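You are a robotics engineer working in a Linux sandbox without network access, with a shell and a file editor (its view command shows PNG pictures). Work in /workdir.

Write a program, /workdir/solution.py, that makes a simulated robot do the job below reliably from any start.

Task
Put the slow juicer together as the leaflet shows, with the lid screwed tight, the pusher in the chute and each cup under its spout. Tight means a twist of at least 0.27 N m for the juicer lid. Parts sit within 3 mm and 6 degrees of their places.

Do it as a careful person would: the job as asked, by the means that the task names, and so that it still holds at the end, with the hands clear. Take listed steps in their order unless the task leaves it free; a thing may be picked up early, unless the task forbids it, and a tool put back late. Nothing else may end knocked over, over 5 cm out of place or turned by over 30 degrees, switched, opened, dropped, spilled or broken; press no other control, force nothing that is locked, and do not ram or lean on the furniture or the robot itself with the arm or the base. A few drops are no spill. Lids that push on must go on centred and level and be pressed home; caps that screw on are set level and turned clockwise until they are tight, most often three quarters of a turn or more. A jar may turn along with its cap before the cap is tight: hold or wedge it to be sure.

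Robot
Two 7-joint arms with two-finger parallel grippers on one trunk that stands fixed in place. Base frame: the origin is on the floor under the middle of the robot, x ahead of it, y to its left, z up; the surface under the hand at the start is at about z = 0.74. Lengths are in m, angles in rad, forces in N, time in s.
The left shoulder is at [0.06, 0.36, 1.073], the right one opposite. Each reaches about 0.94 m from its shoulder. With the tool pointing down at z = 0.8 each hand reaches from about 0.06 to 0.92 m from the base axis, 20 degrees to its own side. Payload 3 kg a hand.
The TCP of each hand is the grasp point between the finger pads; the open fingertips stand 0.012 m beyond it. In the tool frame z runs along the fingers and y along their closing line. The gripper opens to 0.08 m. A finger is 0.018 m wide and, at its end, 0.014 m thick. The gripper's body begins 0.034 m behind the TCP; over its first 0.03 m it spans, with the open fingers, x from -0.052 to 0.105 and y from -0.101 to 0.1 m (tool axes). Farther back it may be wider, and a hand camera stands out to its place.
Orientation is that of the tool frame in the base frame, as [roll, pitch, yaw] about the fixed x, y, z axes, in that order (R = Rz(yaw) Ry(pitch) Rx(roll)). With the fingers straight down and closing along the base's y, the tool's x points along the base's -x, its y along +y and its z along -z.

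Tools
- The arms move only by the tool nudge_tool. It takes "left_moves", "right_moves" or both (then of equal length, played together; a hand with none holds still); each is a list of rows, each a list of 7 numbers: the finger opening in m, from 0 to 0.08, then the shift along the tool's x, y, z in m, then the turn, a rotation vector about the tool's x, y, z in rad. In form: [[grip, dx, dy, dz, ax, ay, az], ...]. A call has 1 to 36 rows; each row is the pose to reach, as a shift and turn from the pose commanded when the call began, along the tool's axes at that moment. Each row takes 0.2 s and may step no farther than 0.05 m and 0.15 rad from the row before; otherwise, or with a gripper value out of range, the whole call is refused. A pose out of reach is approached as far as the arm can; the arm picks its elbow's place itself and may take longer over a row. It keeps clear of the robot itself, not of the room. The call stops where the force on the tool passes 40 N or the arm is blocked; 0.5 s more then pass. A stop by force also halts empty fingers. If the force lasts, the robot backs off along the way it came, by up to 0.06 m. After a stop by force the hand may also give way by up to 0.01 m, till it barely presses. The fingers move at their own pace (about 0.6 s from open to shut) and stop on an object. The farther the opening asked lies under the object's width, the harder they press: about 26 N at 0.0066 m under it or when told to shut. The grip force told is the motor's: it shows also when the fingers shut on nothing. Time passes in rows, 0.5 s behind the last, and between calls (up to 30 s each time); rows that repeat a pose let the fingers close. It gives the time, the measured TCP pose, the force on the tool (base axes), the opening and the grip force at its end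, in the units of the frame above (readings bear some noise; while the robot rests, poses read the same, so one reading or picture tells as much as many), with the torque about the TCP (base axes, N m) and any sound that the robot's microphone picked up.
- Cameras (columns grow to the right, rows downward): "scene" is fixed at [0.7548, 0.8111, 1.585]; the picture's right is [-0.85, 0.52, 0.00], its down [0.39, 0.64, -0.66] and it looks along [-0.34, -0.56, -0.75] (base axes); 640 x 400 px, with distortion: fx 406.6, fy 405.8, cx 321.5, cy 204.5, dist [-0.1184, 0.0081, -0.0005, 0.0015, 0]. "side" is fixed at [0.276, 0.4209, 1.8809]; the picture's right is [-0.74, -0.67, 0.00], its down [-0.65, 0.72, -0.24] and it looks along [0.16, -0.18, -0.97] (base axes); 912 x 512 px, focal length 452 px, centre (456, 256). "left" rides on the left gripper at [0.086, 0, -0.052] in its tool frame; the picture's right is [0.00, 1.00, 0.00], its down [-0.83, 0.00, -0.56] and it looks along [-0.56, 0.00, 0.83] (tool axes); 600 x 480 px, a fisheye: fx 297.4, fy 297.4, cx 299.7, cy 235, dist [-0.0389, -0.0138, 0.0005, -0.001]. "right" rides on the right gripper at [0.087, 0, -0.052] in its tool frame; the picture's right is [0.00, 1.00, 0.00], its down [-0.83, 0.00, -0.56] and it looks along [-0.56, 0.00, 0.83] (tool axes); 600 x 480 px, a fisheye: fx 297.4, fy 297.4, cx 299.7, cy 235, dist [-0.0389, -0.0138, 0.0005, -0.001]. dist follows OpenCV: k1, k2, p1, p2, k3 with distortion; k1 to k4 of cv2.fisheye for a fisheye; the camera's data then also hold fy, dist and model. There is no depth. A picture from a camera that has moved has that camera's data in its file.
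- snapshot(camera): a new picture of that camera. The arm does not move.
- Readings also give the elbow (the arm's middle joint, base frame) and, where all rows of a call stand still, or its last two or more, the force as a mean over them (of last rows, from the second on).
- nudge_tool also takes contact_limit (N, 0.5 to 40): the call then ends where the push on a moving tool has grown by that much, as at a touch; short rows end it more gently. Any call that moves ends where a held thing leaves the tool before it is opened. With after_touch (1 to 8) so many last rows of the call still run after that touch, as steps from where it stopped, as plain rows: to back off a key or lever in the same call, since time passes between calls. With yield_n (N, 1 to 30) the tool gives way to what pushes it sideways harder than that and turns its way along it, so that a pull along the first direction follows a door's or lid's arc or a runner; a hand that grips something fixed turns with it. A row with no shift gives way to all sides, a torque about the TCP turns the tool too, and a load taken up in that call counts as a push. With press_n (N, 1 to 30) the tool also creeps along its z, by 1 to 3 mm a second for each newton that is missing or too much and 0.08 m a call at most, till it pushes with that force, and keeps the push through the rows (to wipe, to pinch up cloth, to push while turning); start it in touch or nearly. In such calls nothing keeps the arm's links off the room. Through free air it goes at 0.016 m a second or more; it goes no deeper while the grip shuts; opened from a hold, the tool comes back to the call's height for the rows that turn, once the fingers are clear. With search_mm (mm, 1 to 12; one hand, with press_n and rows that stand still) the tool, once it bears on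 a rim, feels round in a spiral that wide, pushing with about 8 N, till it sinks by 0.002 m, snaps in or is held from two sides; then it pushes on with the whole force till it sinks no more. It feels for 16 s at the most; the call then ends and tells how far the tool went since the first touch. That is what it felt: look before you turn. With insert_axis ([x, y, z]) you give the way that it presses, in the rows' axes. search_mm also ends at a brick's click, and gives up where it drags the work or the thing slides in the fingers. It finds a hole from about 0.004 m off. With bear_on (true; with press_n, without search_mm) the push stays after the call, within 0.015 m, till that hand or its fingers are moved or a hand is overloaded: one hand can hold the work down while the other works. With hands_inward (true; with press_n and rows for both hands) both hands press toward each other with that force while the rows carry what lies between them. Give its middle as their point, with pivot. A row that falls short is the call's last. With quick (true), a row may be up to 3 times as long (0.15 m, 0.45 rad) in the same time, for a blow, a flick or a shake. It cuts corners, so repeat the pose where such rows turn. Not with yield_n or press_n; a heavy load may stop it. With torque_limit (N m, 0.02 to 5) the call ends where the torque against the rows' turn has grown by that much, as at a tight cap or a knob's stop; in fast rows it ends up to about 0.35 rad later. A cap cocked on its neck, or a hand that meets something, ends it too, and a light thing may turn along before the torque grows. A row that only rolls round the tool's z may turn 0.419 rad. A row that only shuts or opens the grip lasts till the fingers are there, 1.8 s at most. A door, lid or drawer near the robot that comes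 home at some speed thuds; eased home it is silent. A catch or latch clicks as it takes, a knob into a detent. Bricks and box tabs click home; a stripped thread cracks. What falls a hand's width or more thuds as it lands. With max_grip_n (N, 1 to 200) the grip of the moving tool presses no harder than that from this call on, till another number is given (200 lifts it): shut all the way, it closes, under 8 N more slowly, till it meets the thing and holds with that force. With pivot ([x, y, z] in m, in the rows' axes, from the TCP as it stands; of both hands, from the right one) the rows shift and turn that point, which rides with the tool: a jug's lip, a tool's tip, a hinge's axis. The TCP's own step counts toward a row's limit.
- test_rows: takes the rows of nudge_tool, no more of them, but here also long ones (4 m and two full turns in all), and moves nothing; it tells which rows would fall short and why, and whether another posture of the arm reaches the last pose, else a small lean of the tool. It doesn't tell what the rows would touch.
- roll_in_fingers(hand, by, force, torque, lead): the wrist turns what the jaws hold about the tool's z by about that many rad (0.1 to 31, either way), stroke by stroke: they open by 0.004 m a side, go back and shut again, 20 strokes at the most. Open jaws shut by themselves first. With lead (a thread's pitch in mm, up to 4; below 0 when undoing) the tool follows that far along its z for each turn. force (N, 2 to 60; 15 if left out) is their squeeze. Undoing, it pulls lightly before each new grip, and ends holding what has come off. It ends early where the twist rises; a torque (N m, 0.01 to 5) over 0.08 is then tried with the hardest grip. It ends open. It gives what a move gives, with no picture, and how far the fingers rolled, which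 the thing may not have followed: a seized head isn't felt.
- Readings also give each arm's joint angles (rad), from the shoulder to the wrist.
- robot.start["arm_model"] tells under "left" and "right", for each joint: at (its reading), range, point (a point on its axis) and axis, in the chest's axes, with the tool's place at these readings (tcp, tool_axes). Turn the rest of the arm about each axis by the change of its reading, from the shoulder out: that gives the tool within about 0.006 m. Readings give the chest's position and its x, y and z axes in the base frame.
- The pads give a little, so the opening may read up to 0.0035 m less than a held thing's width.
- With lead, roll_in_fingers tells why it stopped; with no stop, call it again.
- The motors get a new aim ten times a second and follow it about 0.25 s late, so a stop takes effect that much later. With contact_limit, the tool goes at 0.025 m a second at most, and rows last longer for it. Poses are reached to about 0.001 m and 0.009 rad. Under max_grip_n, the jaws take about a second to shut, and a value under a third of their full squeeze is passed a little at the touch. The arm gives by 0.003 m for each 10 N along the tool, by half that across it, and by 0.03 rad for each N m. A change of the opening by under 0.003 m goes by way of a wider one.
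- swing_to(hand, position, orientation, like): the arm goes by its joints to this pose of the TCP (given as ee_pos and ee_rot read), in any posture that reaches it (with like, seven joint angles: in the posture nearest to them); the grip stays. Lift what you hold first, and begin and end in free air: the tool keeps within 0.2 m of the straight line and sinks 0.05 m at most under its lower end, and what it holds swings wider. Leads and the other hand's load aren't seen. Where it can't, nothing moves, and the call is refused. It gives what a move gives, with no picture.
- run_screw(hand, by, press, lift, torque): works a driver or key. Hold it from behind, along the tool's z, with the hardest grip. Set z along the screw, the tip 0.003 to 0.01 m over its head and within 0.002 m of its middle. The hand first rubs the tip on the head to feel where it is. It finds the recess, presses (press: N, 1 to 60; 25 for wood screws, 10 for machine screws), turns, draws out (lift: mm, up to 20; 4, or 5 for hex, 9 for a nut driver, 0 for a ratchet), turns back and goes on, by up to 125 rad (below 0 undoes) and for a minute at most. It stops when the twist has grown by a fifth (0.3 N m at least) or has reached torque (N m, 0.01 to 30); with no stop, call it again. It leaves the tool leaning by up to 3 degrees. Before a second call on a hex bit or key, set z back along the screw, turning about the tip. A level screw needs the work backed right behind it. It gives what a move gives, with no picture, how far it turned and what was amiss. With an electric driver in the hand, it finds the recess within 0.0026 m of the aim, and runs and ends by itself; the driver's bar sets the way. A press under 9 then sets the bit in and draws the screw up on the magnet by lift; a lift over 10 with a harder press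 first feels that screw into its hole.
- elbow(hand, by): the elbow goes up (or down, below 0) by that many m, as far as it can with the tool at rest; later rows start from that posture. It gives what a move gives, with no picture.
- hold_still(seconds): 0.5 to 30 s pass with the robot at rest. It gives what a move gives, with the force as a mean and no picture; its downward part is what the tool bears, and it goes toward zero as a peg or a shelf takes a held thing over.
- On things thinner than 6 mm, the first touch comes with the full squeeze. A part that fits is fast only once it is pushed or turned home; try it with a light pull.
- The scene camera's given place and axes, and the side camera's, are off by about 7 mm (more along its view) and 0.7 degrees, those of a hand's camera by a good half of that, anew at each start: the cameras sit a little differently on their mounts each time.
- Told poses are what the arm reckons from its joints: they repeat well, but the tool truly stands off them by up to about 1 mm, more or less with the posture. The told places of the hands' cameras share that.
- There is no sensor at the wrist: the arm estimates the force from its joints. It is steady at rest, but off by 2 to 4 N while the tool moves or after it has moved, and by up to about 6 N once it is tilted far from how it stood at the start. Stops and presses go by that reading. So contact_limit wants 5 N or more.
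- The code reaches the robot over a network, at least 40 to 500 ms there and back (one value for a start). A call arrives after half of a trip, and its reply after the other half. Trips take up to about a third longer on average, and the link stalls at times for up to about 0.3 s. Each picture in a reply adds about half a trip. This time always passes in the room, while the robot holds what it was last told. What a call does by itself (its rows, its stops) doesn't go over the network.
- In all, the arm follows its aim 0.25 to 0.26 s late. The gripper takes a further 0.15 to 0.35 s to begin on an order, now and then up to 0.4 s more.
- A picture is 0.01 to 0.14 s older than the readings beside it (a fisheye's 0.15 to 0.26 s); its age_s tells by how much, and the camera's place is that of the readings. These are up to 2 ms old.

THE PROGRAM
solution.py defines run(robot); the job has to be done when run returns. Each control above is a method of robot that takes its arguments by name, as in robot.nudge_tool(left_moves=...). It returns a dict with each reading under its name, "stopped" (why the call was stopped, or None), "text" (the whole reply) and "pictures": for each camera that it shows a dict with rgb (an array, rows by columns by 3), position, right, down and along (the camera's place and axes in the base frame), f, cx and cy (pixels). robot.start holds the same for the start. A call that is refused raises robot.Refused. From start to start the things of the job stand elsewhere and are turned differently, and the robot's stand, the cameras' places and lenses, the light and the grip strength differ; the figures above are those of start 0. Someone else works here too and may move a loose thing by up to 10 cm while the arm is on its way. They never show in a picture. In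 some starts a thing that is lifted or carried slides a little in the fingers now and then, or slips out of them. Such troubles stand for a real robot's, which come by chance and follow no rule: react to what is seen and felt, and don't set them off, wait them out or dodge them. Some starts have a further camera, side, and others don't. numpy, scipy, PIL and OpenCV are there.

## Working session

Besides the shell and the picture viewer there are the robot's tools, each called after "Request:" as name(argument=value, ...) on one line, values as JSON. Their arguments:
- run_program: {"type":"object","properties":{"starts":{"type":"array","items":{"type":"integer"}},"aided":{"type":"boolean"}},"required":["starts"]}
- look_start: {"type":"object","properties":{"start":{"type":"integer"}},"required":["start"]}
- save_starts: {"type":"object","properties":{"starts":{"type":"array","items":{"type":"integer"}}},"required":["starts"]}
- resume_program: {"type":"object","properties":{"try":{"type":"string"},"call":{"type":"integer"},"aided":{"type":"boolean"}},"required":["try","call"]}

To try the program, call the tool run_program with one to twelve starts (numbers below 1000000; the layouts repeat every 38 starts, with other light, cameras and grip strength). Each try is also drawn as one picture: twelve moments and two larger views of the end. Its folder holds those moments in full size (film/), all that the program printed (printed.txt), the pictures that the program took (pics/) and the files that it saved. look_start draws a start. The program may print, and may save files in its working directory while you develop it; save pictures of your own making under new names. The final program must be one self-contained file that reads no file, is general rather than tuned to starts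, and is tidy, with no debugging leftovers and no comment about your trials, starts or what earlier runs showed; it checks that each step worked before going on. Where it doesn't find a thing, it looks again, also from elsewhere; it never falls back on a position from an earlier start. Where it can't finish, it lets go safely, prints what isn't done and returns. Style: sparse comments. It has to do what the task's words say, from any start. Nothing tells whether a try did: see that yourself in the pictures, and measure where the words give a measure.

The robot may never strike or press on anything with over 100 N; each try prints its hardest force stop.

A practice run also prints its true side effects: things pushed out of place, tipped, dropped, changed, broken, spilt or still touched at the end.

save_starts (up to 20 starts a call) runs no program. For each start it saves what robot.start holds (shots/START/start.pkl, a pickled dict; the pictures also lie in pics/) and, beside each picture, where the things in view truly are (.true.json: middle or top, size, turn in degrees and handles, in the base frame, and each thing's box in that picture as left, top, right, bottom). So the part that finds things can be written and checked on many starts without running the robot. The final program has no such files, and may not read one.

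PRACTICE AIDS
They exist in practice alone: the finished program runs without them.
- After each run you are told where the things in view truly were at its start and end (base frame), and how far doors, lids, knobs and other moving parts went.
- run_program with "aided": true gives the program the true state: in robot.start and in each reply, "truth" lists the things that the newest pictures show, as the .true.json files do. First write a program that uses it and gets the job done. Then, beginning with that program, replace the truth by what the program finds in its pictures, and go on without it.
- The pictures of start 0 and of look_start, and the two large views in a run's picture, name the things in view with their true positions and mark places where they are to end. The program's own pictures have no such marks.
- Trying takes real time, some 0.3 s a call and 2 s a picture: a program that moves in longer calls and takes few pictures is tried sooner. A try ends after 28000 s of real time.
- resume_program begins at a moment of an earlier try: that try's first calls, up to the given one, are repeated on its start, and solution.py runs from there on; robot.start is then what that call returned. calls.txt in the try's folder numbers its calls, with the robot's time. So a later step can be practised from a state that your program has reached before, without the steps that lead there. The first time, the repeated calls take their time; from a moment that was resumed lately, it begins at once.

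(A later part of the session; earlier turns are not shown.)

View /workdir/v/a.png

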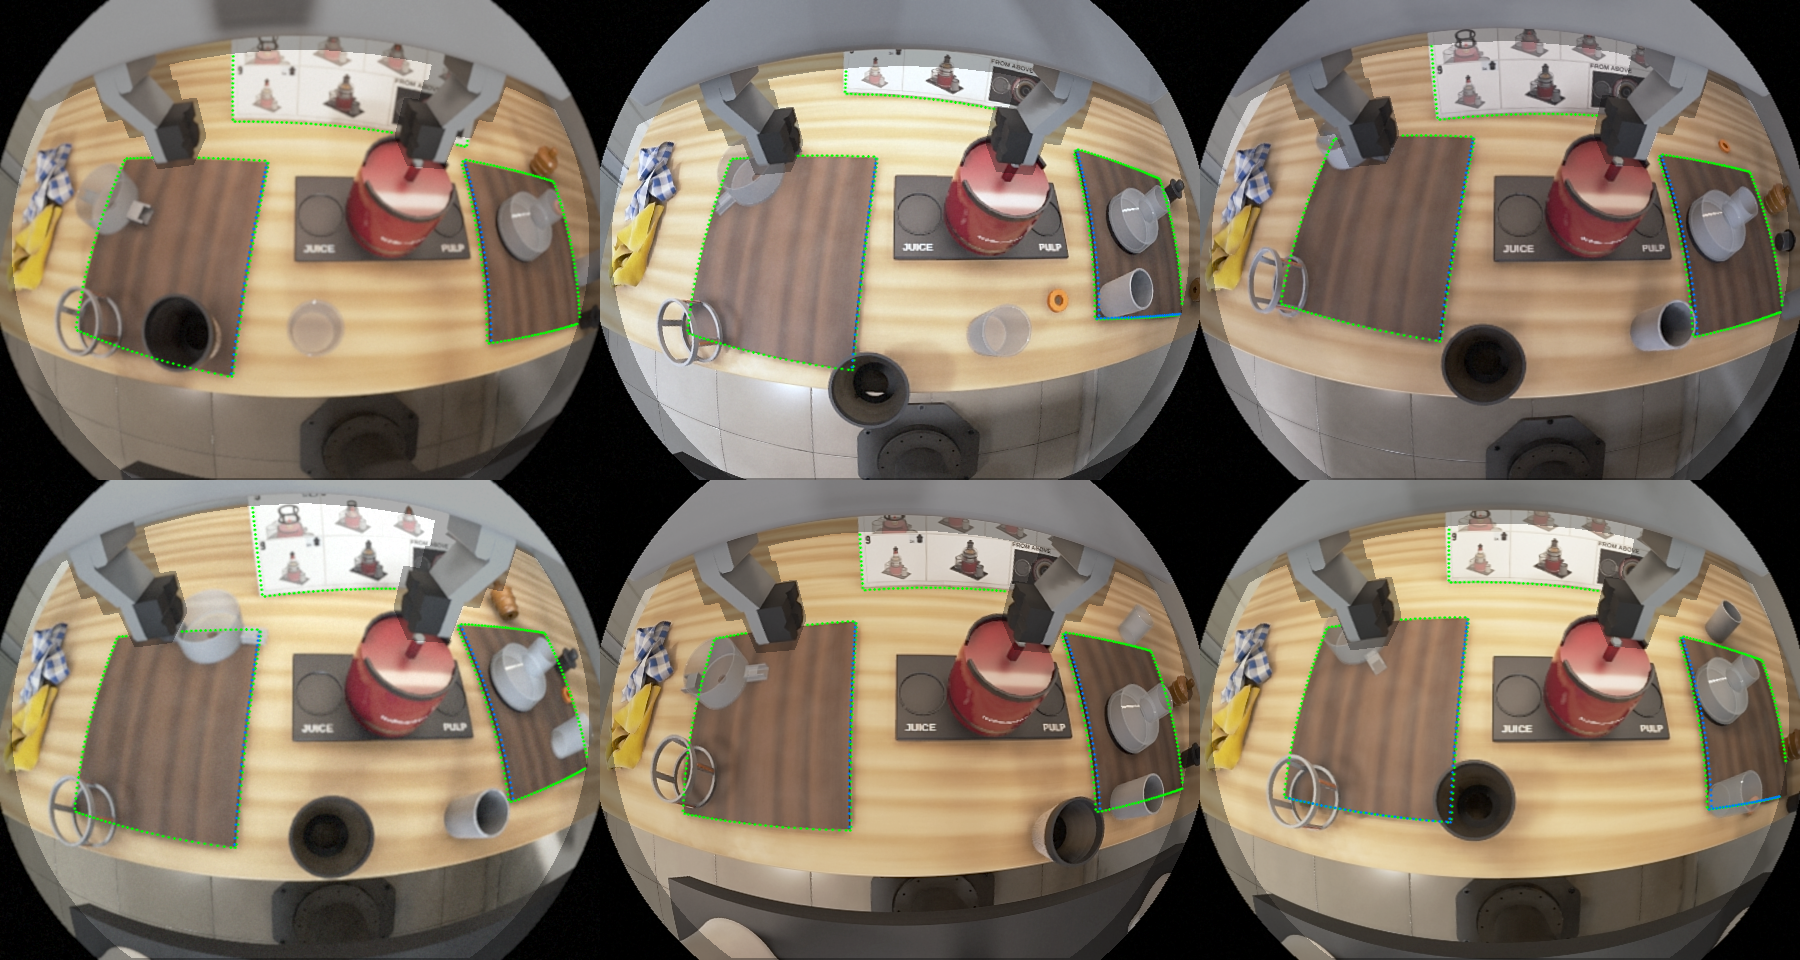

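```bash
cd /workdir; grep -A14 -E "truth auger" runs/006_start12/log.txt | tail -16 | cut -c1-150; echo; cut -c1-130 runs/007_start12/log.txt | head -48; grep -E "^down|truth" runs/005_start12/log.txt | head -14 | cut -c1-150;  grep -A1 -E "^down" runs/005_start12/log.txt | grep '|' | head -3 | cut -c1-400
```

```text
   truth auger [  0.   0. 236.] 4.0 0 [194. 278.]
   truth auger [  0.   1. 188.] 4.0 0 [146. 230.]
   truth shaft seal [  0.   0. 114.] 141.0 0 [109. 119.]
down [1.0, 1.0, 213.9] yaw 0.303 F [ 0.5 -0.7  0.5] T [ 0.15 -0.18  0.12] w 0.017 stopped in row 6 (right hand): the force on the tool changed by as m
   truth auger [  0.   0. 176.] 3.0 0 [134. 218.]
turn [1.0, 1.1, 213.7] yaw 0.458 F [4.2 2.1 3.5] T [-0.05  0.26  0.05] w 0.017 
turn [0.6, 1.5, 213.4] yaw 0.604 F [1.  1.1 4.8] T [-0.23  0.07  0.06] w 0.017 
turn [0.4, 1.2, 206.7] yaw 0.758 F [ 0.9  2.8 -1.5] T [-0.13  0.12 -0.01] w 0.017 
turn [0.6, 1.2, 200.3] yaw 0.902 F [-1.2  1.3  3.1] T [ 0.09 -0.16 -0.07] w 0.017 
turn [0.6, 1.5, 200.2] yaw 1.041 F [-0.9  4.4  5.5] T [ 0.04 -0.02 -0.34] w 0.017 
turn [0.4, 1.5, 200.0] yaw 1.200 F [1.2 1.4 4.6] T [ 0.25  0.05 -0.26] w 0.0174 
turn [0.1, 1.3, 199.8] yaw 1.351 F [ 1.3 -0.5  2.3] T [ 0.22 -0.09 -0.18] w 0.0172 
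turn [0.0, 1.3, 199.3] yaw 1.496 F [0.3 2.8 4.4] T [ 0.03  0.08 -0.29] w 0.017 
   truth auger [  0.   0. 162.] 39.0 0 [120. 204.]

   truth auger [  0.   0. 161.] 36.0 0 [119. 203.]
   truth juicer lid [  3.   0. 266.] -38.0 0 [213. 320.]
   truth juicer lid [  0.  -1. 221.] -38.0 0 [168. 275.]
down [-2.7, -0.2, 246.9] yaw 3.011 F [0.1 1.8 0.7] T [ 0.15 -0.03 -0.13] w 0.0449 stopped in row 6 (right hand): the force on the 
   truth juicer lid [  0.  -1. 204.] -38.0 0 [151. 258.]
turn [-2.7, 0.1, 246.7] yaw 2.809 F [0.3 4.7 4.9] T [ 0.08 -0.2   0.  ] w 0.0449 
turn [-2.8, 0.4, 246.6] yaw 2.608 F [0.4 4.7 4.7] T [ 0.08 -0.28 -0.13] w 0.0449 
turn [-2.6, 0.6, 246.5] yaw 2.409 F [2.3 6.3 4.3] T [-0.01 -0.17 -0.04] w 0.0449 
turn [-2.0, 1.1, 246.1] yaw 2.208 F [2.  2.4 2.2] T [ 0.3  -0.07  0.06] w 0.0449 
turn [-1.8, 1.0, 246.0] yaw 2.013 F [4.6 4.6 3.3] T [ 0.2   0.05 -0.1 ] w 0.0449 
turn [-1.9, 0.6, 246.1] yaw 1.812 F [3.3 5.7 4.3] T [ 0.25 -0.22  0.01] w 0.0449 
   truth juicer lid [ -1.  -1. 204.] -107.0 0 [150. 257.]
turn [-1.5, 0.8, 246.0] yaw 1.609 F [4.  6.9 4. ] T [-0.04 -0.03  0.16] w 0.0449 
turn [-1.4, 0.6, 245.9] yaw 1.407 F [3.4 7.3 5. ] T [-0.12 -0.1  -0.07] w 0.0449 
turn [-1.5, 0.1, 245.6] yaw 1.215 F [3.4 5.4 2.6] T [ 0.06 -0.28  0.01] w 0.0449 
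turn [-1.2, 0.1, 245.4] yaw 1.013 F [2.5 4.3 3.4] T [ 0.05 -0.12  0.  ] w 0.0449 
turn [-1.1, -0.2, 245.3] yaw 0.814 F [5.2 3.  5. ] T [0.12 0.03 0.21] w 0.0449 
turn [-1.1, 0.0, 245.1] yaw 0.611 F [2.9 3.6 3.3] T [ 0.13 -0.2   0.1 ] w 0.0449 
   truth juicer lid [ -2.  -1. 203.] -176.0 1 [149. 257.]
turn [-0.7, -0.2, 245.1] yaw 0.409 F [3.3 4.9 4.6] T [-0.02 -0.23  0.01] w 0.0449 
turn [-1.1, -0.3, 245.1] yaw 0.212 F [3.5 3.1 4.4] T [ 0.19 -0.17 -0.04] w 0.0449 
turn [-0.9, -0.3, 244.8] yaw 0.006 F [2.7 3.  4.1] T [ 0.2  -0.04  0.  ] w 0.0449 
turn [-1.0, -0.6, 244.7] yaw -0.194 F [4.4 4.1 3.8] T [ 0.28  0.   -0.06] w 0.0449 
turn [-1.1, -0.4, 244.4] yaw -0.390 F [5.3 2.4 3.7] T [0.19 0.13 0.03] w 0.0449 
turn [-0.8, -0.4, 244.1] yaw -0.591 F [2.7 2.7 5.6] T [0.22 0.   0.05] w 0.0449 
   truth juicer lid [ -2.   0. 202.] 115.0 1 [148. 256.]
turn [-0.9, -0.6, 243.9] yaw -0.793 F [4.1 3.  3.2] T [0.27 0.12 0.07] w 0.0449 
turn [-0.9, -1.1, 243.3] yaw -0.992 F [1.9 1.  5.9] T [ 0.3  -0.15 -0.02] w 0.0449 
turn [-1.3, -1.2, 243.1] yaw -1.191 F [4.8 1.6 3.8] T [0.21 0.03 0.08] w 0.0449 
regrip [-2.4, -0.4, 241.5] yaw 2.809 F [ 1.8  2.5 -0.5] T [-0.05 -0.09  0.  ] w 0.0441 
turn [-2.0, 0.1, 241.1] yaw 2.617 F [2.8 2.8 6.3] T [ 0.05 -0.12  0.19] w 0.0441 
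turn [-2.9, 1.3, 241.0] yaw 2.420 F [1.6 5.4 6.2] T [ 0.39 -0.04  0.37] w 0.0437 
turn [-2.5, 1.7, 240.9] yaw 2.224 F [2.6 4.5 5. ] T [0.47 0.08 0.5 ] w 0.0435 
   truth juicer lid [  0.  -1. 200.] 52.0 0 [147. 253.]
turn [-1.1, 0.1, 240.9] yaw 2.041 F [4.5 1.7 5.8] T [ 0.27 -0.18  0.89] w 0.0447 
turn [-1.0, 0.6, 240.9] yaw 1.821 F [5.8 3.8 6.2] T [ 0.25 -0.15  0.37] w 0.0447 
turn [-0.9, -1.4, 241.1] yaw 1.638 F [ 7.  -1.6  4.3] T [0.09 0.02 0.95] w 0.0437 
turn [-0.9, -1.2, 240.8] yaw 1.431 F [ 4.1 -1.5  4.6] T [-0.12 -0.06  0.81] w 0.0449 
turn [-0.9, -0.3, 240.7] yaw 1.212 F [4.8 1.1 4.8] T [0.09 0.   0.15] w 0.0441 
turn [-1.4, -1.8, 240.5] yaw 1.039 F [ 3.3 -2.4  5.7] T [ 0.15 -0.24  0.97] w 0.0443 
   truth juicer lid [  0.  -1. 200.] 50.0 0 [147. 253.]
turn [-0.8, -0.6, 240.8] yaw 0.831 F [ 4.1 -0.6  4.3] T [0.03 0.08 0.58] w 0.0449 
turn [-1.6, -1.2, 240.5] yaw 0.622 F [3.1 0.2 5.3] T [-0.22 -0.37  0.47] w 0.0435 
turn [-2.5, -1.3, 240.1] yaw 0.439 F [-0.7 -1.7  6.5] T [-0.2  -0.37  0.8 ] w 0.0447 
turn [-1.8, -0.9, 240.2] yaw 0.222 F [-0.4 -1.4  4.2] T [-0.07 -0.07  0.31] w 0.0445 
turn [-3.1, -0.5, 239.9] yaw 0.035 F [2.3 0.3 4.2] T [-0.25  0.11  0.76] w 0.0441 
turn [-3.9, -0.1, 239.8] yaw -0.168 F [-1.   0.3  4.5] T [-0.01 -0.03  0.74] w 0.0449 
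   truth juicer lid [  0.  -1. 200.] 50.0 0 [147. 253.]
   truth pulp cup [-136.  -52.  199.] 134.0 0 [160. 238.]
   truth pulp cup [  1. -94. 183.] 178.0 1 [144. 223.]
down [  0.4 -94.1  82.7] F [ 2.3  1.  -0.2] T [-0.12  0.15 -0.25] w 0.055 39.9 stopped in row 36 (right hand): the force on the tool changed by as muc
   truth pulp cup [  1. -94.  47.] 178.0 1 [ 8. 87.]
   truth pulp cup [  1. -94.  47.] 178.0 0 [ 8. 86.]
   truth juice cup [-193. -454.  199.] 81.0 0 [160. 238.]
   truth juice cup [ -1.  93. 185.] -1.0 0 [146. 224.]
down [-1.  93.6 81.7] F [0.6 1.8 1.7] T [-0.12 -0.04 -0.14] w 0.0552 39.4 stopped in row 36 (right hand): the force on the tool changed by as much as 
   truth juice cup [-1. 94. 47.] -1.0 0 [ 8. 86.]
   truth juice cup [-1. 94. 47.] -1.0 0 [ 8. 86.]
   truth juicer bowl [ 77. 268. 186.] 74.0 0 [159. 212.]
   truth juicer bowl [ -1.   0. 171.] -90.0 0 [145. 198.]
down [-39.6  27.8 152. ] F [-1.4  0.8  5. ] T [-0.13 -0.16  0.  ] w 0.0032 40.1 None
   truth juicer bowl [  0.   0. 131.] -90.0 0 [105. 158.]
      | stopped in row 36 (right hand): the force on the tool changed by as much as was asked; the commanded pose now lies on the row's line, as far along as the tool got
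      | stopped in row 36 (right hand): the force on the tool changed by as much as was asked; the commanded pose now lies on the row's line, as far along as the tool got
      | 
```

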